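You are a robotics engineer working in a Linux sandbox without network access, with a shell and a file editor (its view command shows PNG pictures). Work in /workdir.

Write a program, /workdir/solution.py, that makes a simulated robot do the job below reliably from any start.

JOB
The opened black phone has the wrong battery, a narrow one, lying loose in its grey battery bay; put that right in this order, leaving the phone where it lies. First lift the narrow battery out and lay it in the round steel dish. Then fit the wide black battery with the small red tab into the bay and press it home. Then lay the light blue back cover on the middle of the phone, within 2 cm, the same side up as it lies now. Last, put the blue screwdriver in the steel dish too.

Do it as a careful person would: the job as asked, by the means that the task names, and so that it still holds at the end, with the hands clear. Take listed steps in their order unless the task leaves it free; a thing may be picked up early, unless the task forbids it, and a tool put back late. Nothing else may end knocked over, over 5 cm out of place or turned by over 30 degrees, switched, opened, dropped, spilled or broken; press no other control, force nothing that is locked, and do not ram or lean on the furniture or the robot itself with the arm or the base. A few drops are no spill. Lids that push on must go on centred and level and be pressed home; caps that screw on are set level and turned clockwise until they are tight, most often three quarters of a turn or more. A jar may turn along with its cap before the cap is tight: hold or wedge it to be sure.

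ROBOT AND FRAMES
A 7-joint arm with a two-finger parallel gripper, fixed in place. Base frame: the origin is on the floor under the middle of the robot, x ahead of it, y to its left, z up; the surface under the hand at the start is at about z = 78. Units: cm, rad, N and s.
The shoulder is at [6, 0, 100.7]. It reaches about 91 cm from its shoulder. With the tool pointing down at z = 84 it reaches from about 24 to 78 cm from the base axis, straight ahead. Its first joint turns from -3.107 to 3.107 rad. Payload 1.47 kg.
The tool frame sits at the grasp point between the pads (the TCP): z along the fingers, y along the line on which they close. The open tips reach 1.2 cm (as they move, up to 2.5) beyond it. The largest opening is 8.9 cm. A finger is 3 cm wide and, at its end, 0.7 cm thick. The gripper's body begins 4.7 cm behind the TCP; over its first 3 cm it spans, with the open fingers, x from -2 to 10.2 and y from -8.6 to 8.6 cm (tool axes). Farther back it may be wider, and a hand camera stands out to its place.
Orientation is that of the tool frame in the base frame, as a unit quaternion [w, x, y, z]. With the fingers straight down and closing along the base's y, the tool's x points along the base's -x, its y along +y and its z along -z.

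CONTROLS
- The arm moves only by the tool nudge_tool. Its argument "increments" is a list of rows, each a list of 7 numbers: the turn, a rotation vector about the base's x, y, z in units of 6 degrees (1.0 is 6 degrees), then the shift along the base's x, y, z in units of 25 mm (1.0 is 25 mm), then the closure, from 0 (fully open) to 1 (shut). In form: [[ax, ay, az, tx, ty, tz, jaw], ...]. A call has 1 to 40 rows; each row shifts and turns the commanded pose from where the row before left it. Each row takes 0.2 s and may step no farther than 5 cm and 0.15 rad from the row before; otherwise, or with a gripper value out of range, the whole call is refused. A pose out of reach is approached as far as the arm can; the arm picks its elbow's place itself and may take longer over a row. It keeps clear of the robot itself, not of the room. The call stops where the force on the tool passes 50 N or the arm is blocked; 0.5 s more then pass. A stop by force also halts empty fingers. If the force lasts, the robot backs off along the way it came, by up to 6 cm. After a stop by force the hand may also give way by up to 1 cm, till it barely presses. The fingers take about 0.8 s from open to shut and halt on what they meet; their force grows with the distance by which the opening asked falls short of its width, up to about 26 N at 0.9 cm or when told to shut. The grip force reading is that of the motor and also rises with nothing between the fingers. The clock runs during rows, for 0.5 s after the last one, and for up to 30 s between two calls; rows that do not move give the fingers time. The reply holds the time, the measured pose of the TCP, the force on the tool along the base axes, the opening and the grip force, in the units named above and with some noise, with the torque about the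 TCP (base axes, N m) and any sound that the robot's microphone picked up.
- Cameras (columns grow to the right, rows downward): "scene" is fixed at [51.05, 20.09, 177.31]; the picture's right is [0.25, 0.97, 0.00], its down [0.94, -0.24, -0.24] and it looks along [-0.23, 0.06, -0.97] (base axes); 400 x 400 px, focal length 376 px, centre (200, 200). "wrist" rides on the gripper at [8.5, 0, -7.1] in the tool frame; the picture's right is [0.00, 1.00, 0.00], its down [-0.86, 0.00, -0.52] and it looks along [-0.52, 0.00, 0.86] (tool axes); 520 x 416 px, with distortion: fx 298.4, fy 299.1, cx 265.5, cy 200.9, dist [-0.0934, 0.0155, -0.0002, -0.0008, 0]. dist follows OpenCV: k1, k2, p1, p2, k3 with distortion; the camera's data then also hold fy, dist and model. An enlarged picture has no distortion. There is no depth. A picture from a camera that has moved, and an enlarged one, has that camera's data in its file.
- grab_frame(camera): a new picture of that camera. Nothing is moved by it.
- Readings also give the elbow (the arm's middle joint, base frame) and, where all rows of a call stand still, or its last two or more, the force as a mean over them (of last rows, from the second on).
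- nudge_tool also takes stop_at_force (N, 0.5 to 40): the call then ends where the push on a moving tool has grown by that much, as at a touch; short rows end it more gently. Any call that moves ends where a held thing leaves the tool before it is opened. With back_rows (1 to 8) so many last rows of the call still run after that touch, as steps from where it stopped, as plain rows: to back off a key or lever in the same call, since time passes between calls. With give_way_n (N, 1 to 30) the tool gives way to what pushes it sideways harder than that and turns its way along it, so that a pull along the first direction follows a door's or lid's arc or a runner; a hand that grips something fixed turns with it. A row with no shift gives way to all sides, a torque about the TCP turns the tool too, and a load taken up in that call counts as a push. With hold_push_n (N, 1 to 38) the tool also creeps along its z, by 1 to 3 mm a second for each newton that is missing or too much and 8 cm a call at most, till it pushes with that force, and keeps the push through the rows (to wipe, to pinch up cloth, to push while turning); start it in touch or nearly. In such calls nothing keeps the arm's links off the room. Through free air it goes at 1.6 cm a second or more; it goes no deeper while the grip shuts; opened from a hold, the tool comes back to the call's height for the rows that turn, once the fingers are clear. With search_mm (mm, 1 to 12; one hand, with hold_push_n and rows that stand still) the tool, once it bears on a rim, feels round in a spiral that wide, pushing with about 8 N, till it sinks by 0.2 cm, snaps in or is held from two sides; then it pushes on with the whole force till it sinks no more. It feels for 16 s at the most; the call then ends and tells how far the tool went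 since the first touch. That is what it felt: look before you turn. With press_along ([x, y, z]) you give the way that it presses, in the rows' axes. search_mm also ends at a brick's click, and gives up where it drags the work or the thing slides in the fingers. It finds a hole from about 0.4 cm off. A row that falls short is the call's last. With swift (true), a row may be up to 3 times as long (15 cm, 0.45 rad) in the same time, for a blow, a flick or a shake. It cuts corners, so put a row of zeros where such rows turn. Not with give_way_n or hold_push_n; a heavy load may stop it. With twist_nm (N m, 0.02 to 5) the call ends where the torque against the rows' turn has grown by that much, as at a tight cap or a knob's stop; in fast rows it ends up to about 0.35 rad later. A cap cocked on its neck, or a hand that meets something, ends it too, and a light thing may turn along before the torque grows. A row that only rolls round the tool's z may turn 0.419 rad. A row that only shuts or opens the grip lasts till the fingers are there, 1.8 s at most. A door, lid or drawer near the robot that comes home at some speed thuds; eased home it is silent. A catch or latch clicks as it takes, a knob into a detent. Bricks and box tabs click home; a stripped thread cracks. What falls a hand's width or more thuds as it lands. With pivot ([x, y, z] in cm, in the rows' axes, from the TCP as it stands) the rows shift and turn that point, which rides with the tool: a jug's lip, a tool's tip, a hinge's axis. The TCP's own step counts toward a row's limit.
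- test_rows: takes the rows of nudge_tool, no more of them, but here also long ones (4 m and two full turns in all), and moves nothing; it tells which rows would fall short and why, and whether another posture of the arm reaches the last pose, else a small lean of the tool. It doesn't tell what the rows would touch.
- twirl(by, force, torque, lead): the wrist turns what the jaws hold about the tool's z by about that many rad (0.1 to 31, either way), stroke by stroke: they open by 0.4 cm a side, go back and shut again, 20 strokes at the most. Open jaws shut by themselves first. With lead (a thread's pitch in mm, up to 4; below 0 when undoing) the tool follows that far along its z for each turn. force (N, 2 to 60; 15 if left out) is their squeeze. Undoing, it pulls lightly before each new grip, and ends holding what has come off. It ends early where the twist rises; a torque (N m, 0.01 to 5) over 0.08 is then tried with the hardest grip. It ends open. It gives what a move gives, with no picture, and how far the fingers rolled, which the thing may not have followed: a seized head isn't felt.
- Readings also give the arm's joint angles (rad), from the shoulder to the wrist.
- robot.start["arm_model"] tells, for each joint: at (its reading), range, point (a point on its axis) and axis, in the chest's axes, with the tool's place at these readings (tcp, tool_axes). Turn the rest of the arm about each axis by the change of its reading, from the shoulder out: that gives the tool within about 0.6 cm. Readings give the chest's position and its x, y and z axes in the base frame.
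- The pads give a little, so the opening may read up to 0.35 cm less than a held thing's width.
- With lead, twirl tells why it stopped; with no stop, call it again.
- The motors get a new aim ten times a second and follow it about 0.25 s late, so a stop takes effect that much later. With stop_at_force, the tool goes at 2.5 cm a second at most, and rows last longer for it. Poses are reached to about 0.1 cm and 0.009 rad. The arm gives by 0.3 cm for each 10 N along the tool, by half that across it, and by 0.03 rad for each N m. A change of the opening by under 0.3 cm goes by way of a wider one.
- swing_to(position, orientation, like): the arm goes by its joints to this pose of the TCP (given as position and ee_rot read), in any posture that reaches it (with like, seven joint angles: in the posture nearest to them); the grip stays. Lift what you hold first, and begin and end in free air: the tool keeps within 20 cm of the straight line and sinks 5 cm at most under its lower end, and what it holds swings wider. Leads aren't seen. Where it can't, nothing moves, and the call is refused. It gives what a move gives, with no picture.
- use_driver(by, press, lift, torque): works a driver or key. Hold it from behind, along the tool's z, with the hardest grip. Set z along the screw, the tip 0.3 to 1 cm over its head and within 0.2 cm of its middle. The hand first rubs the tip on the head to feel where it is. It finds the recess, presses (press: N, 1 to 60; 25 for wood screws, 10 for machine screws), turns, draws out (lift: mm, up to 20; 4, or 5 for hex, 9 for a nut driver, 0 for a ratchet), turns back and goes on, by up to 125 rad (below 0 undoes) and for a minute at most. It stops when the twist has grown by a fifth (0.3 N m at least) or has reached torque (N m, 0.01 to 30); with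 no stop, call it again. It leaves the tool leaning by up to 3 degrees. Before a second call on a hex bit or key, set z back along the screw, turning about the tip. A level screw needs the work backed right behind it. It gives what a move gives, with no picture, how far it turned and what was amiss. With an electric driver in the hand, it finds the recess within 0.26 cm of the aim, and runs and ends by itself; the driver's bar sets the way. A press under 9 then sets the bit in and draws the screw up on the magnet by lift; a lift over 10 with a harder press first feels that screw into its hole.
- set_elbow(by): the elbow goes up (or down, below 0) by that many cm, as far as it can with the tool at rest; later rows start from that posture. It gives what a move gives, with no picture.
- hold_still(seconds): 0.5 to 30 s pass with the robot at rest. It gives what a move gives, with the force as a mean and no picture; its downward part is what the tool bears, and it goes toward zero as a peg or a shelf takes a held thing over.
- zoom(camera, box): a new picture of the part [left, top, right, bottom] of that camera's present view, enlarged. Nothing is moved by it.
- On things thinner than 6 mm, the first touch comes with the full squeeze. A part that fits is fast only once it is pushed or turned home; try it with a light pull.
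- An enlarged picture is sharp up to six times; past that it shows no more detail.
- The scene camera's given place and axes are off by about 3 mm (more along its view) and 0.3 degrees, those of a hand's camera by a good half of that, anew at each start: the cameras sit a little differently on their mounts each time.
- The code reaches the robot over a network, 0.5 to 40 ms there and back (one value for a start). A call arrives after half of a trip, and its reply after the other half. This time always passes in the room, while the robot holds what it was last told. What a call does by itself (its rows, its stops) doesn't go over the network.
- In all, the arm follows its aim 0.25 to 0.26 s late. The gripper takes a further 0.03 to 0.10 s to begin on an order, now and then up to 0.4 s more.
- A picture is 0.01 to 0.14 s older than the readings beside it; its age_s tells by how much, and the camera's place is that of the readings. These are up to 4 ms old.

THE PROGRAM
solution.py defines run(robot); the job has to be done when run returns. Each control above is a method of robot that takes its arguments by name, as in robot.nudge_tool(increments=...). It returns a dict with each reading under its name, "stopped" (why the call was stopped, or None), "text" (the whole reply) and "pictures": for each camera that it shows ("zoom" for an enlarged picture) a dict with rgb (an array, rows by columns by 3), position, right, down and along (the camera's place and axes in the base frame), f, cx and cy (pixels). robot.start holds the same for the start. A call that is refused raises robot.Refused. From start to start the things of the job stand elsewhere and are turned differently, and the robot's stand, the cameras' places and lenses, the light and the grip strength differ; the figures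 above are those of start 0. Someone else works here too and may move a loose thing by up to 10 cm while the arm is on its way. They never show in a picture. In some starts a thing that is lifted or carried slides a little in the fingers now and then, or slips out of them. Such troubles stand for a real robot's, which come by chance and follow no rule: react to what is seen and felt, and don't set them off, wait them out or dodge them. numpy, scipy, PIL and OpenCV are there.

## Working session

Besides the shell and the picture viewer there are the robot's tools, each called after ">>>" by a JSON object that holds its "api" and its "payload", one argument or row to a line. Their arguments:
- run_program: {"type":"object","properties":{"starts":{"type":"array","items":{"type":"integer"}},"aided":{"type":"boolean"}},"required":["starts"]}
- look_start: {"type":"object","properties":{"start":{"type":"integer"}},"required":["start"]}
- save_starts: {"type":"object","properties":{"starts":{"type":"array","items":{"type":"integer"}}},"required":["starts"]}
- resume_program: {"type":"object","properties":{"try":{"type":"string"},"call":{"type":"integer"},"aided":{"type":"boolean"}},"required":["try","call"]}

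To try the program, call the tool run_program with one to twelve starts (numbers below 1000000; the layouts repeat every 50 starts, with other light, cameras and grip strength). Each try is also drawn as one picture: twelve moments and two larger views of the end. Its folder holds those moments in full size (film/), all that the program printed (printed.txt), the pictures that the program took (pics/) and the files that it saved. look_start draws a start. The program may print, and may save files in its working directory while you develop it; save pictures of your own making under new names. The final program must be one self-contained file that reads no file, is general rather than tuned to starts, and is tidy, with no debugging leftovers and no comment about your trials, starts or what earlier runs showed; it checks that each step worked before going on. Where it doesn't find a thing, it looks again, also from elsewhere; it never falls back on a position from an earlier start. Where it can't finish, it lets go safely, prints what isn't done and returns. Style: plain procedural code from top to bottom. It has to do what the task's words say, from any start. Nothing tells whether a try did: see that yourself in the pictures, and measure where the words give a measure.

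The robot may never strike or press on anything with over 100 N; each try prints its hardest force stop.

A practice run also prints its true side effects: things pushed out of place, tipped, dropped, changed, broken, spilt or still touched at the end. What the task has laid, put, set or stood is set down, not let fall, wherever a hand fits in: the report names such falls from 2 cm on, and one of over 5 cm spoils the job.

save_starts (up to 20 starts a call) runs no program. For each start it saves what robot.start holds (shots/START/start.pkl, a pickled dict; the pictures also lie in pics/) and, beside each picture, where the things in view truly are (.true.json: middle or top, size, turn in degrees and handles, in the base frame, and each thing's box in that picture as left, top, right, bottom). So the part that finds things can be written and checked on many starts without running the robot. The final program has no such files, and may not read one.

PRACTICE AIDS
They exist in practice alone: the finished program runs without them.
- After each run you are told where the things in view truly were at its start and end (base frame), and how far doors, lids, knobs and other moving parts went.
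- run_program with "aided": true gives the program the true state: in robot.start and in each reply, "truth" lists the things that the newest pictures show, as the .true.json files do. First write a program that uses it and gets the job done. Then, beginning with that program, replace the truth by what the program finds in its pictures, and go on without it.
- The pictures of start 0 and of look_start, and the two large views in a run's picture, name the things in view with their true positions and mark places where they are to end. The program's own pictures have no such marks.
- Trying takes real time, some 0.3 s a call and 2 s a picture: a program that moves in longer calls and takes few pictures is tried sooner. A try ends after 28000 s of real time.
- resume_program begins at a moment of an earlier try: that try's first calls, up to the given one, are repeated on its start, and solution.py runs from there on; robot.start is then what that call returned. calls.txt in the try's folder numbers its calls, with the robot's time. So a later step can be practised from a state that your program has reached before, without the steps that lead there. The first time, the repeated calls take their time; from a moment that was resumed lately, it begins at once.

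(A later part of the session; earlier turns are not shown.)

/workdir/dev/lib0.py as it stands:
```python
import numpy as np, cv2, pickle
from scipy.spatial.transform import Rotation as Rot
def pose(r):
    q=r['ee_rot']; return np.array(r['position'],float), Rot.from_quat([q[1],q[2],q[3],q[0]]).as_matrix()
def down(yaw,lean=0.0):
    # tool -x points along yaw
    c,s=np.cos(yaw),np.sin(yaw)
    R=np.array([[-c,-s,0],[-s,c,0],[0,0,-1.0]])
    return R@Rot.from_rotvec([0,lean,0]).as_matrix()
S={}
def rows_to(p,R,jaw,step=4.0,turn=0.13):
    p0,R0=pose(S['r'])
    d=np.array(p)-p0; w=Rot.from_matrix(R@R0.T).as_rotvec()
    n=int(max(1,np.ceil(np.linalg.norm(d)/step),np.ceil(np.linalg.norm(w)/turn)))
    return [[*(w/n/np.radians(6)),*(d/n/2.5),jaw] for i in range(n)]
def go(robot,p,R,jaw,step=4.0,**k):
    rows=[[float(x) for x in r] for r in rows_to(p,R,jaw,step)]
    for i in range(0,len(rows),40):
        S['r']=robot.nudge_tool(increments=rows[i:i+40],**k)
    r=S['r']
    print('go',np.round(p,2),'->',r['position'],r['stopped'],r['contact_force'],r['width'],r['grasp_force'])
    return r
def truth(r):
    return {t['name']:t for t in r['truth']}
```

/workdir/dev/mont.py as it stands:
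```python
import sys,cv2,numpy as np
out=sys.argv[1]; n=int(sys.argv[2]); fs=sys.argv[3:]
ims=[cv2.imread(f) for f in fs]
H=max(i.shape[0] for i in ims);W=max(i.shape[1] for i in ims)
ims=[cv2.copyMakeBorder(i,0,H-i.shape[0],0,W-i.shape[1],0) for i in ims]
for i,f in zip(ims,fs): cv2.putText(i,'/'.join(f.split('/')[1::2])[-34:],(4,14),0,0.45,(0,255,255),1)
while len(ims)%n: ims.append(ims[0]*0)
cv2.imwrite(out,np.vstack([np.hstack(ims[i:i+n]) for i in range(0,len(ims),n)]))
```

View /workdir/dev/v.png

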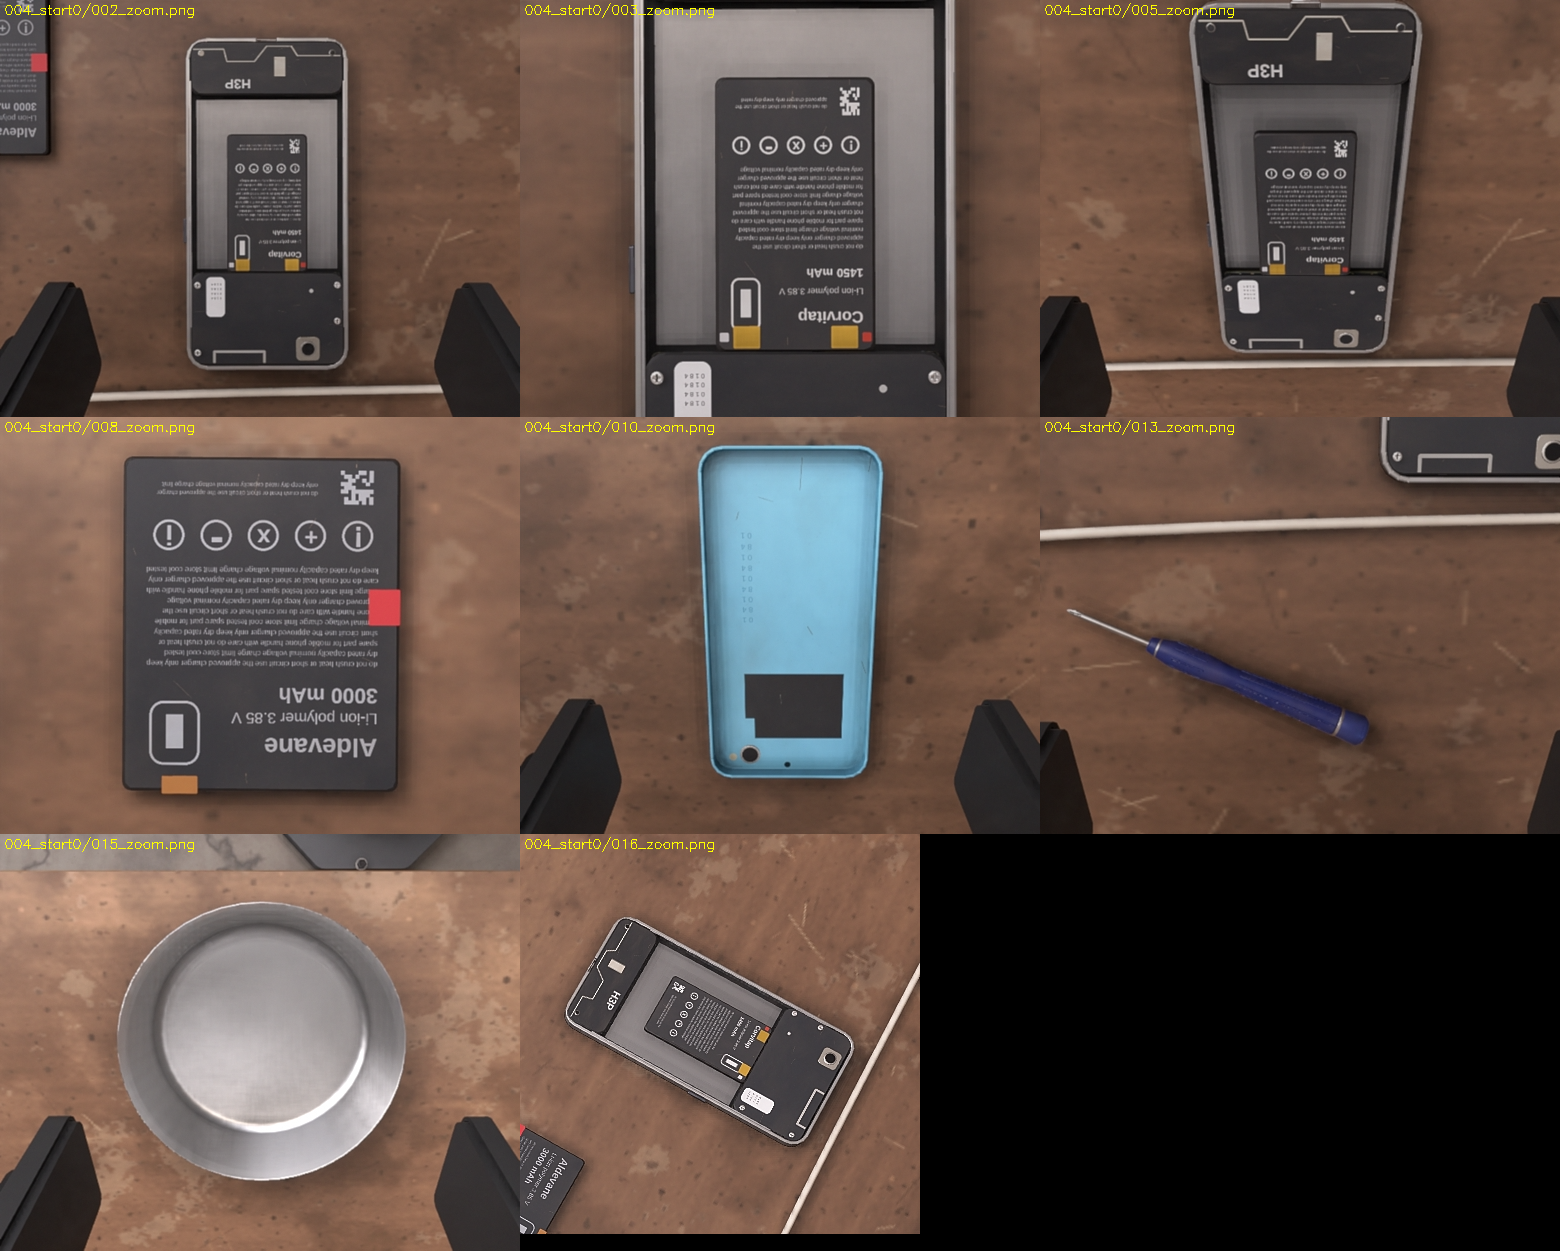

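```bash
cd /workdir; cat dev/lib0.py > solution.py; cat >> solution.py <<'E'
def run(robot):
    S['r']=robot.start
    yaw=np.radians(225)
    R=down(yaw)
    r=robot.swing_to(position=[20,50,95],orientation=[float(x) for x in np.roll(Rot.from_matrix(R).as_quat(),1)],like=[1.2,0.2,0,1.4,0,1.2,0.4]); S['r']=r
    print(r['text'])
    P=np.array([17,53,82.])
    go(robot,P,R,0); go(robot,P,R,0); go(robot,P,R,0)
    for j in (0,0.1,0.2,0.3,0.4,0.5,0.6,0.7,0.8,0.9,1.0):
        S['r']=robot.nudge_tool(increments=[[0,0,0,0,0,0,j]]*3)
        if j in(0,0.3,0.6,0.9): robot.grab_frame(camera='wrist')
        z0=S['r']['position'][2]
        r=robot.nudge_tool(increments=[[0,0,0,0,0,-0.1/2.5,j]]*40,stop_at_force=2.5)
        h=robot.hold_still(seconds=0.6); S['r']=h
        print(j,'w',r['width'],r['grasp_force'],r['position'],r['contact_force'],r['stopped'],'|',h['position'],h['contact_force'],h['ee_rot'],r['time_s'])
        if j in (0.3,1.0):
            for k in range(4):
                r=robot.nudge_tool(increments=[[0,0,0,0,0,-0.1/2.5,j]]+[[0,0,0,0,0,0,j]]*3); print('   push',r['position'],r['contact_force'],r['ft_torque'],r['width'])
            S['r']=r
        go(robot,P-[0,0,0.5],R,j)
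    # look at the fingers from the side
    go(robot,[25,40,105],R,0.5)
    R2=Rot.from_rotvec(np.array([0.707,-0.707,0])*1.3).as_matrix()@R
    go(robot,[45,45,115],R2,0.5)
    c=robot.start['pictures']['scene']; d=np.array(S['r']['position'])-c['position']
    u=c['cx']+c['f']*d@c['right']/(d@c['along']); v=c['cy']+c['f']*d@c['down']/(d@c['along'])
    robot.zoom(camera='scene',box=[int(u-50),int(v-50),int(u+50),int(v+50)])
    S['r']=robot.nudge_tool(increments=[[0,0,0,0,0,0,0]]*3)
    robot.zoom(camera='scene',box=[int(u-50),int(v-50),int(u+50),int(v+50)])
    print(robot.test_rows(increments=[[0,0,0,12,12,-13,0]]))
E
```

```text
(no output)
```

>>> {"api": "run_program", "payload": {
  "starts": [0],
  "aided": true
}}

```text
start 0: the program ran to its end; ended at 101 s after 66 calls; force stops 0; side effects: none; picture: runs/005_start0/film.png
truly, at the start (base frame, cm): thin old battery middle [26.8, 48.1, 78.5], turned -45.0 degrees; steel parts dish middle [44.0, 13.2, 80.1], turned 90.0 degrees; opened phone middle [26.9, 48.1, 78.4], turned -45.0 degrees; phone back cover middle [2.9, 61.4, 78.3], turned -45.0 degrees; blue screwdriver middle [43.0, 51.6, 78.5], turned 22.0 degrees; phone battery middle [31.8, 34.7, 78.2], turned -45.0 degrees; board cover middle [30.5, 51.7, 78.6], turned -45.0 degrees; charging cable middle [40.9, 56.1, 78.2]
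truly, at the end (base frame, cm): steel parts dish middle [44.0, 13.2, 80.1], turned 90.0 degrees; phone back cover middle [2.9, 61.4, 78.3], turned -45.0 degrees; blue screwdriver middle [43.0, 51.6, 78.5], turned 22.0 degrees; charging cable middle [40.9, 56.1, 78.2]; rubber band middle [57.6, 58.3, 80.4], turned -17.0 degrees; rubber band middle [57.3, 59.6, 80.2], turned -45.0 degrees; phone battery middle [31.8, 34.7, 78.2], turned -45.0 degrees; speaker frame middle [60.3, 60.2, 80.5], turned -17.0 degrees; short old battery middle [61.2, 56.6, 79.5], turned -43.0 degrees; yellow parts tray middle [59.9, 56.7, 79.0], turned -48.0 degrees; spares case middle [65.1, 55.2, 80.5], turned -62.0 degrees; white backing plate middle [64.3, 61.8, 81.1], turned 3.0 degrees; big old battery middle [63.8, 60.7, 80.1], turned -48.0 degrees; tape scrap middle [66.7, 50.1, 78.1], turned -130.0 degrees; shield can middle [68.2, 57.0, 80.6], turned -42.0 degrees; label backing strip middle [51.7, 66.4, 78.0]
fall short: row 1 (row 1: the arm is stretched; short by 15.2 cm and 0.0 rad; no clear posture reaches the last pose from here)', 'would fall short': 'row 1 (row 1: the arm is stretched; short by 15.2 cm and 0.0 rad; no clear posture reaches the last pose from here)', 'truth': [{'name': 'thin old battery', 'centre': [26.8, 48.1, 78.5], 'size': [3.5, 6.1, 0.4], 'yaw': -45.0, 'tilt': 0, 'foot_top_z': [78.3, 78.7]}, {'name': 'steel parts dish', 'centre': [44.0, 13.2, 80.1], 'size': [15.0, 14.6, 4.3], 'yaw': 90.0, 'tilt': 0, 'foot_top_z': [78.0, 82.3]}, {'name': 'opened phone', 'centre': [26.9, 48.1, 78.4], 'size': [7.2, 14.6, 0.7], 'yaw': -45.0, 'tilt': 0, 'foot_top_z': [78.0, 78.7]}, {'name': 'phone back cover', 'centre': [2.9, 61.4, 78.3], 'size': [7.6, 15.1, 0.6], 'yaw': -45.0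, 'tilt': 0, 'foot_top_z': [78.0, 78.6]}, {'name': 'blue screwdriver', 'centre': [43.0, 51.6, 78.5], 'size': [1.1, 11.2, 1.1], 'yaw': 22.0, 'tilt': 1, 'foot_top_z': [77.8, 79.1]}, {'name': 'charging cable', 'centre': [40.9, 56.1, 78.2], 'corners': [[34.2, 97.9, 78.7], [18.0, 75.4, 78.2], [71.2, 27.9, 78.2], [80.6, 31.1, 78.4]], 'top_z': 78.7}, {'name': 'rubber band', 'centre': [57.6, 58.3, 80.4], 'size': [3.6, 4.9, 0.1], 'yaw': -17.0, 'tilt': 7, 'foot_top_z': [80.0, 80.8]}, {'name': 'rubber band', 'centre': [57.3, 59.6, 80.2], 'size': [4.5, 3.5, 0.1], 'yaw': -45.0, 'tilt': 8, 'foot_top_z': [79.8, 80.6]}, {'name': 'board cover', 'centre': [30.5, 51.7, 78.6], 'size': [6.8, 4.0, 0.2], 'yaw': -45.0, 'tilt': 0, 'foot_top_z': [78.5, 78.7]}, {'name': 'phone battery', 'centre': [31.8, 34.7, 78.2], 'size': [6.1, 7.4, 0.4], 'yaw': -45.0, 'tilt': 0, 'foot_top_z': [78.0, 78.4]}, {'name': 'speaker frame', 'centre': [60.3, 60.2, 80.5], 'size': [3.0, 5.1, 0.4], 'yaw': -17.0, 'tilt': 22, 'foot_top_z': [79.5, 81.5]}, {'name': 'short old battery', 'centre': [61.2, 56.6, 79.5], 'size': [4.3, 4.9, 0.9], 'yaw': -43.0, 'tilt': 16, 'foot_top_z': [78.4, 80.6]}, {'name': 'yellow parts tray', 'centre': [59.9, 56.7, 79.0], 'size': [9.5, 13.5, 2.0], 'yaw': -48.0, 'tilt': 0, 'foot_top_z': [78.0, 80.0]}, {'name': 'phone screw', 'centre': [28.3, 54.0, 78.6], 'size': [0.3, 0.3, 0.4], 'yaw': -45.0, 'tilt': 0, 'foot_top_z': [78.4, 78.8]}, {'name': 'spares case', 'centre': [65.1, 55.2, 80.5], 'size': [4.0, 7.5, 0.7], 'yaw': -62.0, 'tilt': 18, 'foot_top_z': [79.2, 81.7]}, {'name': 'phone screw', 'centre': [27.2, 52.8, 78.6], 'size': [0.3, 0.3, 0.4], 'yaw': -45.0, 'tilt': 0, 'foot_top_z': [78.4, 78.8]}], 'pictures': {}}
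```

```bash
cd /workdir; cut -c1-260 runs/005_start0/printed.txt | grep -v '^go \[17.  53.  81.5'; python3 dev/mont.py dev/v.png 3 $(ls runs/005_start0/pics/*.png | grep -v 000_)
```

```text
time_s: 3.5
position: [19.97, 49.96, 95.0]
ee_rot: [0.0, 0.924, 0.382, 0.001]
contact_force: [0.5, -0.1, -0.7]
ft_torque: [0.01, 0.0, -0.05]
width: 8.87
grasp_force: 0.1
joint angles: [1.335, 0.176, -0.038, 1.874, 0.007, 1.089, 0.51]
elbow: [8.54, 10.18, 128.63]
chest position: [0.01, 0.01, 100.69]
chest axes: [[1.0, 0.0, 0.0], [0.0, 1.0, 0.0], [0.0, 0.0, 1.0]]
go [17. 53. 82.] -> [16.94, 52.88, 81.86] None [0.5, -0.6, -0.4] 8.87 0.0
go [17. 53. 82.] -> [17.08, 53.04, 82.03] None [-0.5, 0.9, -0.3] 8.87 0.0
go [17. 53. 82.] -> [17.02, 53.03, 82.03] None [0.6, 0.0, 0.1] 8.87 0.1
0 w 8.87 0.0 [17.06, 53.19, 79.24] [0.3, -0.7, 0.3] stopped in row 31: the force on the tool changed by as much as was asked; the commanded pose now lies on the row's line, as far along as the tool got | [17.06, 53.08, 79.23] [0.3, 0.8, 0.2] [0.0, 0.924, 0.384
0.1 w 7.98 0.1 [16.9, 53.03, 79.59] [-0.7, 0.8, 0.2] stopped in row 22: the force on the tool changed by as much as was asked; the commanded pose now lies on the row's line, as far along as the tool got | [16.98, 53.0, 79.58] [-0.7, 0.3, -0.1] [0.003, 0.924, 0
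0.2 w 7.1 0.2 [16.94, 52.97, 79.87] [0.3, -0.1, 0.4] stopped in row 19: the force on the tool changed by as much as was asked; the commanded pose now lies on the row's line, as far along as the tool got | [16.94, 52.97, 79.87] [0.6, 0.5, 0.6] [-0.003, 0.925, 0
0.3 w 6.21 0.2 [17.05, 53.08, 80.07] [-0.1, 0.2, 0.5] stopped in row 17: the force on the tool changed by as much as was asked; the commanded pose now lies on the row's line, as far along as the tool got | [17.05, 53.09, 80.07] [0.6, 0.2, 0.5] [0.0, 0.923, 0.3
   push [17.05, 53.1, 80.06] [0.3, -0.3, 1.9] [-0.01, 0.05, 0.05] 6.21
   push [17.05, 53.1, 80.06] [0.8, -0.1, 2.2] [0.01, 0.07, 0.01] 6.21
   push [17.06, 53.09, 80.05] [-1.8, 1.1, 4.3] [-0.06, 0.08, 0.02] 6.26
   push [17.05, 53.11, 80.05] [-0.8, -0.6, 6.9] [-0.08, 0.05, 0.02] 6.26
0.4 w 5.27 0.0 [16.99, 52.99, 80.25] [-0.5, -0.5, 0.4] stopped in row 11: the force on the tool changed by as much as was asked; the commanded pose now lies on the row's line, as far along as the tool got | [16.99, 53.0, 80.25] [0.2, -0.2, 0.0] [0.003, 0.923, 
0.5 w 4.45 0.2 [17.04, 53.0, 80.38] [-0.5, 0.3, -0.6] stopped in row 14: the force on the tool changed by as much as was asked; the commanded pose now lies on the row's line, as far along as the tool got | [17.04, 53.0, 80.38] [0.1, 0.3, 0.1] [-0.003, 0.923, 0
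0.6 w 3.57 0.1 [16.89, 53.03, 80.48] [-0.1, 0.1, 0.7] stopped in row 11: the force on the tool changed by as much as was asked; the commanded pose now lies on the row's line, as far along as the tool got | [16.89, 53.02, 80.48] [-0.1, -0.2, 0.3] [0.0, 0.925, 0
0.7 w 2.67 0.3 [17.04, 52.99, 80.53] [-0.7, 0.2, 0.3] stopped in row 12: the force on the tool changed by as much as was asked; the commanded pose now lies on the row's line, as far along as the tool got | [17.04, 52.99, 80.53] [0.3, -0.7, -0.4] [0.001, 0.923,
0.8 w 1.79 0.0 [17.07, 52.97, 80.53] [-0.2, 0.9, 0.8] stopped in row 12: the force on the tool changed by as much as was asked; the commanded pose now lies on the row's line, as far along as the tool got | [17.07, 52.98, 80.53] [-0.3, 0.2, 0.3] [0.0, 0.924, 0.
0.9 w 0.98 0.2 [16.94, 52.99, 80.54] [-0.2, -0.3, 0.2] stopped in row 13: the force on the tool changed by as much as was asked; the commanded pose now lies on the row's line, as far along as the tool got | [17.02, 52.99, 80.52] [-0.2, -0.1, -0.3] [0.0, 0.924,
1.0 w 0.0 21.2 [16.88, 52.9, 80.44] [1.1, 0.6, 0.4] stopped in row 13: the force on the tool changed by as much as was asked; the commanded pose now lies on the row's line, as far along as the tool got | [16.88, 52.9, 80.44] [-0.2, 0.2, -0.4] [-0.001, 0.924, 0
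   push [16.91, 52.99, 80.45] [-0.6, -0.5, 2.4] [-0.02, 0.05, 0.01] 0.0
   push [16.91, 52.99, 80.45] [0.4, -0.2, 1.5] [-0.08, 0.01, 0.01] 0.0
   push [16.91, 52.99, 80.44] [-0.9, -2.7, 6.4] [-0.12, 0.06, 0.01] 0.0
   push [16.91, 52.99, 80.45] [-1.1, -0.5, 6.8] [-0.1, 0.12, 0.04] 0.0
go [ 25  40 105] -> [24.97, 40.08, 105.35] None [-0.3, -0.7, 0.0] 4.45 0.1
go [ 45  45 115] -> [45.18, 44.96, 114.86] None [0.3, -0.9, -0.1] 4.45 0.1
{'stopped': None, 'text': 'would fall short: row 1 (row 1: the arm is stretched; short by 15.2 cm and 0.0 rad; no clear posture reaches the last pose from here)', 'would fall short': 'row 1 (row 1: the arm is stretched; short by 15.2 cm and 0.0 rad; no clear p
```

View /workdir/dev/v.png

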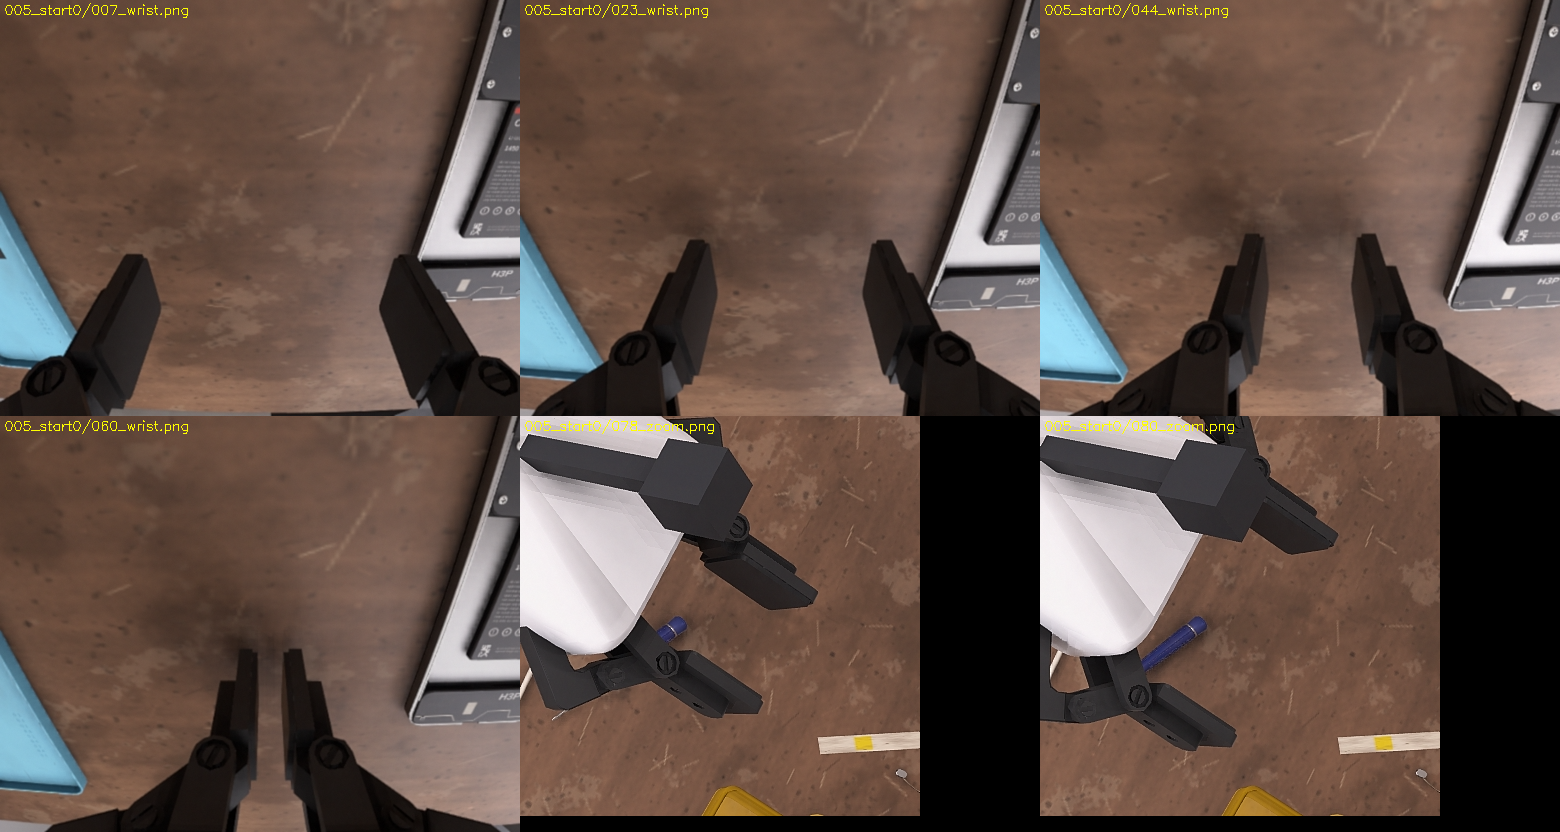

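```bash
cd /workdir; cat > dev/lib1.py <<'E'
import numpy as np, cv2, pickle
from scipy.spatial.transform import Rotation as Rot
S={'jaw':0.0}
def pose(r=None):
    r=r or S['r']
    q=r['ee_rot']; return np.array(r['position'],float), Rot.from_quat([q[1],q[2],q[3],q[0]]).as_matrix()
def tool(yaw,lean=0.0):
    c,s=np.cos(yaw),np.sin(yaw)
    return np.array([[c,s,0],[s,-c,0],[0,0,-1.0]])@Rot.from_rotvec([0,lean,0]).as_matrix()
def reach(w): return float(np.interp(w,[0,.98,1.79,2.67,3.57,4.45,5.27,6.21,7.1,7.98,8.87],[2.45,2.52,2.54,2.53,2.48,2.38,2.25,2.07,1.86,1.58,1.23]))
def jawof(w): return float(np.clip(1-w/8.88,0,1))
def log(tag):
    r=S['r']; print(tag,r['time_s'],r['position'],(r['stopped'] or '')[:40],r['contact_force'],r['width'],r['grasp_force'],[l for l in r['text'].split('\n') if 'sound' in l or 'hear' in l or 'click' in l])
def nudge(robot,rows,**k):
    S['r']=robot.nudge_tool(increments=[[float(x) for x in r] for r in rows],**k); return S['r']
def go(robot,p,R,step=4.0,tol=None,**k):
    for it in range(5):
        p0,R0=pose()
        d=np.array(p)-p0; w=Rot.from_matrix(R@R0.T).as_rotvec()
        if it and (tol is None or (np.abs(d).max()<tol and np.linalg.norm(w)<0.006)): break
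        n=int(max(1,np.ceil(np.linalg.norm(d)/step),np.ceil(np.linalg.norm(w)/0.13)))
        rows=[[*(w/n/np.radians(6)),*(d/n/2.5),S['jaw']] for i in range(n)]
        for i in range(0,n,40): nudge(robot,rows[i:i+40],**k)
        log('go %s'%np.round(p,2))
def grip(robot,j,n=2):
    S['jaw']=j; nudge(robot,[[0,0,0,0,0,0,j]]*n); log('grip')
def touch(robot,dist,f=2.5,step=0.1):
    n=int(np.ceil(dist/step)); nudge(robot,[[0,0,0,0,0,-dist/n/2.5,S['jaw']]]*n,stop_at_force=f); log('touch')
def swing(robot,p,R):
    a=np.arctan2(p[1],p[0]-6)
    S['r']=robot.swing_to(position=[float(x) for x in p],orientation=[float(x) for x in np.roll(Rot.from_matrix(R).as_quat(),1)],like=[float(a),0.3,0,1.5,0,1.2,0.0]); log('swing'); print(S['r']['joint angles'])
def truth(r):
    return {t['name']:t for t in r['truth']}
def project(c,P):
    d=np.array(P)-c['position']; z=d@c['along']
    return c['cx']+c['f']*(d@c['right'])/z, c['cy']+c['f']*(d@c['down'])/z
def zoom_at(robot,P,half):
    p,R=pose()
    c=dict(position=p+R@[8.5,0,-7.1],right=R@[0,1,0],down=R@[-.856,0,-.516],along=R@[-.516,0,.856],f=298.,cx=265.,cy=201.)
    u,v=project(c,P); h=298*half/((np.array(P)-c['position'])@c['along'])
    h=min(h,200); u=np.clip(u,1.25*h,520-1.25*h); v=np.clip(v,h,416-h)
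    return robot.zoom(camera='wrist',box=[int(u-1.25*h),int(v-h),int(u+1.25*h),int(v+h)])
E
cat dev/lib1.py > solution.py; cat >> solution.py <<'E'
def run(robot):
    S['r']=robot.start
    T=truth(robot.start)
    ph=np.array(T['opened phone']['centre']); yaw=np.radians(T['opened phone']['yaw']+90)
    u=np.array([np.cos(yaw),np.sin(yaw),0]); Z=np.array([0,0,1.])
    def at(c,z): return np.array([c[0],c[1],z])
    def tr(*names):
        t=truth(S['r'])
        for n in names: print('   T',t.get(n))
    R=tool(yaw); bay=ph-0.85*u
    swing(robot,at(bay,92),R)
    go(robot,at(bay-2*u,84),tool(yaw,0.54)); zoom_at(robot,at(bay,78.7),5)
    grip(robot,jawof(4.2))
    ob=np.array(T['thin old battery']['centre'])
    go(robot,at(ob,78.7+reach(4.2)+2),R,tol=0.05); zoom_at(robot,at(bay,78.7),5)
    go(robot,at(ob,78.7+reach(4.2)+0.3),R,tol=0.05)
    touch(robot,1.2)
    p,_=pose(); print('tip z',p[2]-reach(4.2))
    go(robot,p+Z*(reach(3.5)-reach(4.2)+0.08),R)
    grip(robot,jawof(2.5),3); zoom_at(robot,at(bay,78.7),5)
    go(robot,at(ob,90),R); zoom_at(robot,pose()[0]-2.4*Z,5); tr('thin old battery','opened phone')
    d=np.array(T['steel parts dish']['centre']); Rd=tool(np.arctan2(d[1],d[0]-6))
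    go(robot,at(d,90),Rd); go(robot,at(d,82.5),Rd); touch(robot,3); print('tip z',pose()[0][2]-reach(3.5))
    grip(robot,jawof(4.5)); go(robot,at(d,92),Rd); zoom_at(robot,at(d,80),9); tr('thin old battery')
    go(robot,at(bay,90),R)
    go(robot,at(bay-2*u,84),tool(yaw,0.54)); zoom_at(robot,at(bay,78.7),5)
    go(robot,at(bay,84),R); zoom_at(robot,at(bay,78.7),5)
    b=np.array(T['phone battery']['centre'])
    grip(robot,jawof(7.1))
    go(robot,at(b,83),R,tol=0.05); zoom_at(robot,at(b,78.4),5)
    go(robot,at(b,78+reach(6.1)+0.15),R,tol=0.04)
    grip(robot,jawof(5.1),3); zoom_at(robot,at(b,78.4),5)
    go(robot,at(b,83),R); zoom_at(robot,pose()[0]-2.1*Z,5);tr('phone battery')
    go(robot,at(bay,83),R)
    go(robot,at(bay,78.7+reach(6.1)+0.45),R,tol=0.03); zoom_at(robot,at(bay,78.7),5);tr('phone battery')
    touch(robot,1.0,step=0.05); print('tip z',pose()[0][2]-reach(6.1)); zoom_at(robot,at(bay,78.7),5);tr('phone battery')
    grip(robot,jawof(7.1)); go(robot,at(bay,83),R); zoom_at(robot,at(bay,78.7),5);tr('phone battery')
    grip(robot,jawof(1.0)); go(robot,at(bay,82),R); touch(robot,1.5); print('tip z',pose()[0][2]-reach(1.0))
    for k in range(8):
        nudge(robot,[[0,0,0,0,0,-0.12/2.5,S['jaw']]]+[[0,0,0,0,0,0,S['jaw']]]*3); log('push')
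    print(S['r']['text'])
    go(robot,at(bay,84),R); grip(robot,0); zoom_at(robot,at(bay,78.7),5);tr('phone battery','opened phone')
E
```

```text
(no output)
```

>>> {"api": "run_program", "payload": {
  "starts": [3],
  "aided": true
}}

```text
start 3: the program ran to its end; ended at 71 s after 67 calls; force stops 0; side effects: none; picture: runs/006_start3/film.png
truly, at the start (base frame, cm): thin old battery middle [53.0, 15.0, 78.5], turned -90.0 degrees; steel parts dish middle [45.1, -25.2, 80.1], turned 56.0 degrees; opened phone middle [53.0, 15.0, 78.4], turned -90.0 degrees; phone back cover middle [48.6, 52.8, 78.3], turned -90.0 degrees; blue screwdriver middle [66.6, -7.7, 78.5], turned -67.0 degrees; phone battery middle [47.0, 2.0, 78.2], turned -90.0 degrees; board cover middle [58.1, 15.0, 78.6], turned -90.0 degrees; charging cable middle [68.6, 10.6, 78.2]
truly, at the end (base frame, cm): thin old battery middle [45.1, -25.3, 78.6], turned -123.0 degrees; steel parts dish middle [45.1, -25.2, 80.1], turned 56.0 degrees; opened phone middle [53.1, 15.0, 78.4], turned -90.0 degrees; phone back cover middle [48.6, 52.8, 78.3], turned -90.0 degrees; blue screwdriver middle [66.6, -7.7, 78.5], turned -67.0 degrees; phone battery middle [52.2, 15.0, 78.5], turned -90.0 degrees; phone power button middle [54.3, 11.3, 78.4], slid to -0.0 (shut 0.0, open 0.1); phone screw middle [56.7, 18.1, 78.6], turned -90.0 degrees; phone screw middle [56.7, 11.9, 78.6], turned -90.0 degrees; board cover middle [58.2, 15.0, 78.6], turned -90.0 degrees; phone screw middle [58.3, 18.1, 78.6], turned -90.0 degrees; phone screw middle [59.7, 11.9, 78.6], turned -90.0 degrees; charging cable middle [68.6, 10.6, 78.2]; label backing strip middle [83.5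, 10.3, 78.0]; rubber band middle [82.0, 0.4, 80.4], turned -62.0 degrees; rubber band middle [82.6, 1.6, 80.2], turned -90.0 degrees
truly, parts that move: phone power button slides from 0 (shut) to 1 (open) mm: -0 at the start, -0 to -0 on the way, -0 at the end
 [52.14, 15.09, 81.34]  [-0.2, 0.6, -1.5] 6.11 25.8 []
go [52.15 15.   81.24] 48.2 [52.07, 14.97, 81.1]  [-0.7, -0.4, -0.1] 6.11 25.5 []
   T {'name': 'phone battery', 'centre': [52.1, 15.0, 79.2], 'size': [6.1, 7.4, 0.4], 'yaw': -90.0, 'tilt': 0, 'foot_top_z': [78.9, 79.4]}
touch 50.9 [52.06, 15.06, 80.75] stopped in row 11: the force on the tool [0.0, -0.4, 0.8] 6.11 26.0 []
tip z 78.65893617021277
   T {'name': 'phone battery', 'centre': [52.1, 15.1, 78.8], 'size': [6.1, 7.4, 0.4], 'yaw': -90.0, 'tilt': 0, 'foot_top_z': [78.6, 79.1]}
grip 52.1 [52.07, 15.07, 80.75]  [0.1, 0.2, 0.1] 7.17 0.1 []
go [52.15 15.   83.  ] 52.8 [52.13, 14.92, 82.95]  [0.2, 0.0, 0.6] 7.17 0.1 []
   T {'name': 'phone battery', 'centre': [52.1, 15.0, 78.5], 'size': [6.1, 7.4, 0.4], 'yaw': -90.0, 'tilt': 0, 'foot_top_z': [78.3, 78.7]}
grip 54.4 [52.18, 15.0, 82.93]  [-0.1, 0.1, 0.6] 1.01 0.0 []
go [52.15 15.   82.  ] 55.1 [52.24, 15.01, 82.03]  [0.0, 0.2, 0.5] 1.01 0.0 []
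touch 57.9 [52.18, 14.9, 81.21] stopped in row 12: the force on the tool [0.1, -0.6, 0.3] 1.01 0.0 ['heard: snap']
tip z 78.6895061728395
push 59.2 [52.19, 14.91, 81.21]  [-0.9, -0.5, 4.3] 1.01 0.1 []
push 60.6 [52.2, 14.91, 81.21]  [-2.7, -0.4, 6.0] 1.01 0.1 []
push 61.9 [52.22, 14.92, 81.2]  [-3.8, -0.5, 7.5] 1.01 0.1 []
push 63.2 [52.25, 14.94, 81.2]  [-4.3, -1.6, 9.7] 1.01 0.1 []
push 64.6 [52.27, 14.95, 81.2]  [-4.6, -1.3, 11.9] 1.01 0.2 []
push 65.9 [52.29, 14.96, 81.2]  [-3.8, -2.1, 15.4] 1.01 0.0 []
push 67.2 [52.29, 14.97, 81.19]  [-4.2, -2.4, 15.8] 1.01 0.6 []
push 68.5 [52.32, 14.98, 81.19]  [-6.8, -1.6, 19.1] 1.01 0.0 []
time_s: 68.5
position: [52.32, 14.98, 81.19]
ee_rot: [0.0, 1.0, -0.002, 0.002]
contact_force: [-6.8, -1.6, 19.1]
mean force: [-6.9, -1.75, 18.78]
ft_torque: [-0.05, 0.35, -0.01]
width: 1.01
grasp_force: 0.0
joint angles: [0.115, 0.291, 0.201, 2.166, -0.091, 0.688, 0.382]
elbow: [19.36, 2.36, 127.08]
joints allow a turn about the tool's z of: [3.491, -4.014]
chest position: [-0.04, -0.02, 100.7]
chest axes: [[1.0, 0.0, 0.0005], [0.0, 1.0, 0.0001], [-0.0005, -0.0001, 1.0]]
go [52.15 15.   84.  ] 69.4 [51.95, 15.17, 82.84]  [-0.8, -0.6, -0.8] 1.01 0.1 []
grip 71.1 [51.97, 15.14, 82.93]  [0.7, 0.3, 0.2] 8.89 0.1 []
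   T {'name': 'phone battery', 'centre': [52.2, 15.0, 78.5], 'size': [6.1, 7.4, 0.4], 'yaw': -90.0, 'tilt': 0, 'foot_top_z': [78.3, 78.7]}
   T {'name': 'opened phone', 'centre': [53.1, 15.0, 78.4], 'size': [7.2, 14.6, 0.7], 'yaw': -90.0, 'tilt': 0, 'foot_top_z': [78.0, 78.7]}
```

```bash
cd /workdir; head -52 runs/006_start3/printed.txt | cut -c1-180; python3 dev/mont.py dev/v.png 4 $(ls runs/006_start3/pics/*.png | grep -v 000_)
```

```text
swing 3.9 [52.13, 15.02, 91.95]  [0.7, -0.1, -1.2] 8.88 0.2 []
[0.34, 0.099, -0.026, 2.065, 0.005, 0.976, 0.312]
go [50.15 15.   84.  ] 5.5 [50.26, 14.96, 84.05]  [0.3, 0.1, -0.5] 8.88 0.1 []
grip 7.0 [50.22, 15.03, 83.98]  [0.4, -0.7, 0.7] 4.15 0.0 []
go [53.   15.   83.11] 8.6 [52.92, 15.01, 83.24]  [-0.9, -0.7, 0.2] 4.15 0.0 []
go [53.   15.   83.11] 9.3 [53.03, 14.91, 83.11]  [-0.3, 0.0, -0.8] 4.15 0.1 []
go [53.   15.   83.11] 10.1 [52.96, 14.99, 83.11]  [0.3, 0.3, -0.1] 4.15 0.1 []
go [53.   15.   81.41] 10.8 [53.06, 15.0, 81.46]  [-0.6, 0.4, 0.4] 4.15 0.1 []
go [53.   15.   81.41] 11.5 [53.04, 15.0, 81.42]  [0.2, -0.2, -0.1] 4.15 0.2 []
touch 13.9 [52.98, 15.06, 80.66] stopped in row 9: the force on the tool  [-0.4, 0.0, 0.3] 4.15 0.0 []
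tip z 78.25159090909091
go [52.98 15.06 80.82] 14.7 [52.98, 15.04, 80.87]  [-0.3, -0.8, -0.3] 4.15 0.1 []
grip 16.0 [52.98, 15.04, 80.88]  [0.0, 0.2, 0.6] 3.54 27.5 []
go [53. 15. 90.] 17.1 [53.01, 14.96, 90.03]  [0.7, 1.1, -0.1] 3.54 27.1 []
   T {'name': 'thin old battery', 'centre': [53.0, 15.0, 87.6], 'size': [3.5, 6.1, 0.4], 'yaw': -90.0, 'tilt': 0, 'foot_top_z': [87.4, 87.8]}
   T {'name': 'opened phone', 'centre': [53.0, 15.0, 78.4], 'size': [7.2, 14.6, 0.7], 'yaw': -90.0, 'tilt': 0, 'foot_top_z': [78.0, 78.7]}
go [ 45.1 -25.2  90. ] 20.1 [45.13, -24.93, 90.09]  [-0.5, -0.2, -0.7] 3.54 26.2 []
go [ 45.1 -25.2  82.5] 21.2 [45.16, -25.37, 82.51]  [0.3, -0.5, 0.2] 3.54 26.8 []
touch 24.8 [45.06, -25.38, 81.05] stopped in row 16: the force on the tool [-0.1, 0.1, 1.4] 3.54 26.6 []
tip z 78.56611111111111
grip 25.9 [45.05, -25.38, 81.04]  [0.2, 0.1, -0.4] 4.51 0.1 []
go [ 45.1 -25.2  92. ] 27.0 [44.95, -25.2, 91.91]  [-0.2, 0.6, -0.8] 4.51 0.0 []
   T {'name': 'thin old battery', 'centre': [45.1, -25.3, 78.6], 'size': [3.5, 6.1, 0.4], 'yaw': -123.0, 'tilt': 0, 'foot_top_z': [78.4, 78.8]}
go [52.15 15.   90.  ] 29.8 [52.25, 15.09, 90.16]  [-0.2, 0.3, -0.6] 4.51 0.0 []
go [50.15 15.   84.  ] 31.4 [50.17, 14.8, 83.94]  [0.3, -0.5, -1.0] 4.51 0.1 []
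go [52.15 15.   84.  ] 33.0 [52.14, 15.03, 84.1]  [-1.3, 0.4, -0.7] 4.51 0.2 []
grip 34.2 [52.15, 15.02, 83.99]  [-0.9, -0.3, -0.3] 7.1 0.1 []
go [47.  2. 83.] 35.7 [47.14, 1.75, 83.11]  [0.9, -0.1, -1.2] 7.1 0.0 []
go [47.  2. 83.] 36.4 [46.97, 2.17, 82.96]  [0.5, 0.4, 0.6] 7.1 0.0 []
go [47.  2. 83.] 37.1 [47.02, 2.01, 82.96]  [0.3, 0.5, 0.1] 7.1 0.0 []
go [47.    2.   80.24] 37.9 [46.96, 2.09, 80.39]  [0.1, 0.3, -0.7] 7.1 0.1 []
go [47.    2.   80.24] 38.6 [46.88, 1.94, 80.14]  [1.4, 0.8, -0.5] 7.1 0.1 []
go [47.    2.   80.24] 39.3 [46.99, 1.92, 80.21]  [-0.3, -0.1, 0.0] 7.1 0.0 []
go [47.    2.   80.24] 40.1 [47.03, 2.06, 80.24]  [0.3, 0.8, 0.3] 7.1 0.0 []
go [47.    2.   80.24] 40.8 [46.93, 1.99, 80.13]  [-1.3, 0.7, 0.4] 7.1 0.2 []
grip 42.3 [46.93, 1.99, 80.14]  [0.2, 0.1, -0.5] 6.11 25.4 []
go [47.  2. 83.] 43.1 [47.02, 2.04, 82.87]  [0.3, 0.3, -0.3] 6.11 25.8 []
   T {'name': 'phone battery', 'centre': [47.1, 2.1, 80.9], 'size': [6.1, 7.4, 0.4], 'yaw': -90.0, 'tilt': 0, 'foot_top_z': [80.7, 81.2]}
go [52.15 15.   83.  ] 44.4 [52.23, 14.81, 83.08]  [-0.2, -0.2, -0.4] 6.11 26.0 []
go [52.15 15.   81.24] 45.3 [52.31, 15.13, 81.37]  [-0.8, 0.7, -0.9] 6.11 26.0 []
go [52.15 15.   81.24] 46.0 [52.07, 14.98, 81.24]  [-0.2, -0.2, -1.0] 6.11 25.6 []
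go [52.15 15.   81.24] 46.7 [52.09, 14.98, 81.23]  [0.8, -0.5, -0.4] 6.11 26.0 []
go [52.15 15.   81.24] 47.5 [52.14, 15.09, 81.34]  [-0.2, 0.6, -1.5] 6.11 25.8 []
go [52.15 15.   81.24] 48.2 [52.07, 14.97, 81.1]  [-0.7, -0.4, -0.1] 6.11 25.5 []
   T {'name': 'phone battery', 'centre': [52.1, 15.0, 79.2], 'size': [6.1, 7.4, 0.4], 'yaw': -90.0, 'tilt': 0, 'foot_top_z': [78.9, 79.4]}
touch 50.9 [52.06, 15.06, 80.75] stopped in row 11: the force on the tool [0.0, -0.4, 0.8] 6.11 26.0 []
tip z 78.65893617021277
   T {'name': 'phone battery', 'centre': [52.1, 15.1, 78.8], 'size': [6.1, 7.4, 0.4], 'yaw': -90.0, 'tilt': 0, 'foot_top_z': [78.6, 79.1]}
grip 52.1 [52.07, 15.07, 80.75]  [0.1, 0.2, 0.1] 7.17 0.1 []
go [52.15 15.   83.  ] 52.8 [52.13, 14.92, 82.95]  [0.2, 0.0, 0.6] 7.17 0.1 []
   T {'name': 'phone battery', 'centre': [52.1, 15.0, 78.5], 'size': [6.1, 7.4, 0.4], 'yaw': -90.0, 'tilt': 0, 'foot_top_z': [78.3, 78.7]}
grip 54.4 [52.18, 15.0, 82.93]  [-0.1, 0.1, 0.6] 1.01 0.0 []
```

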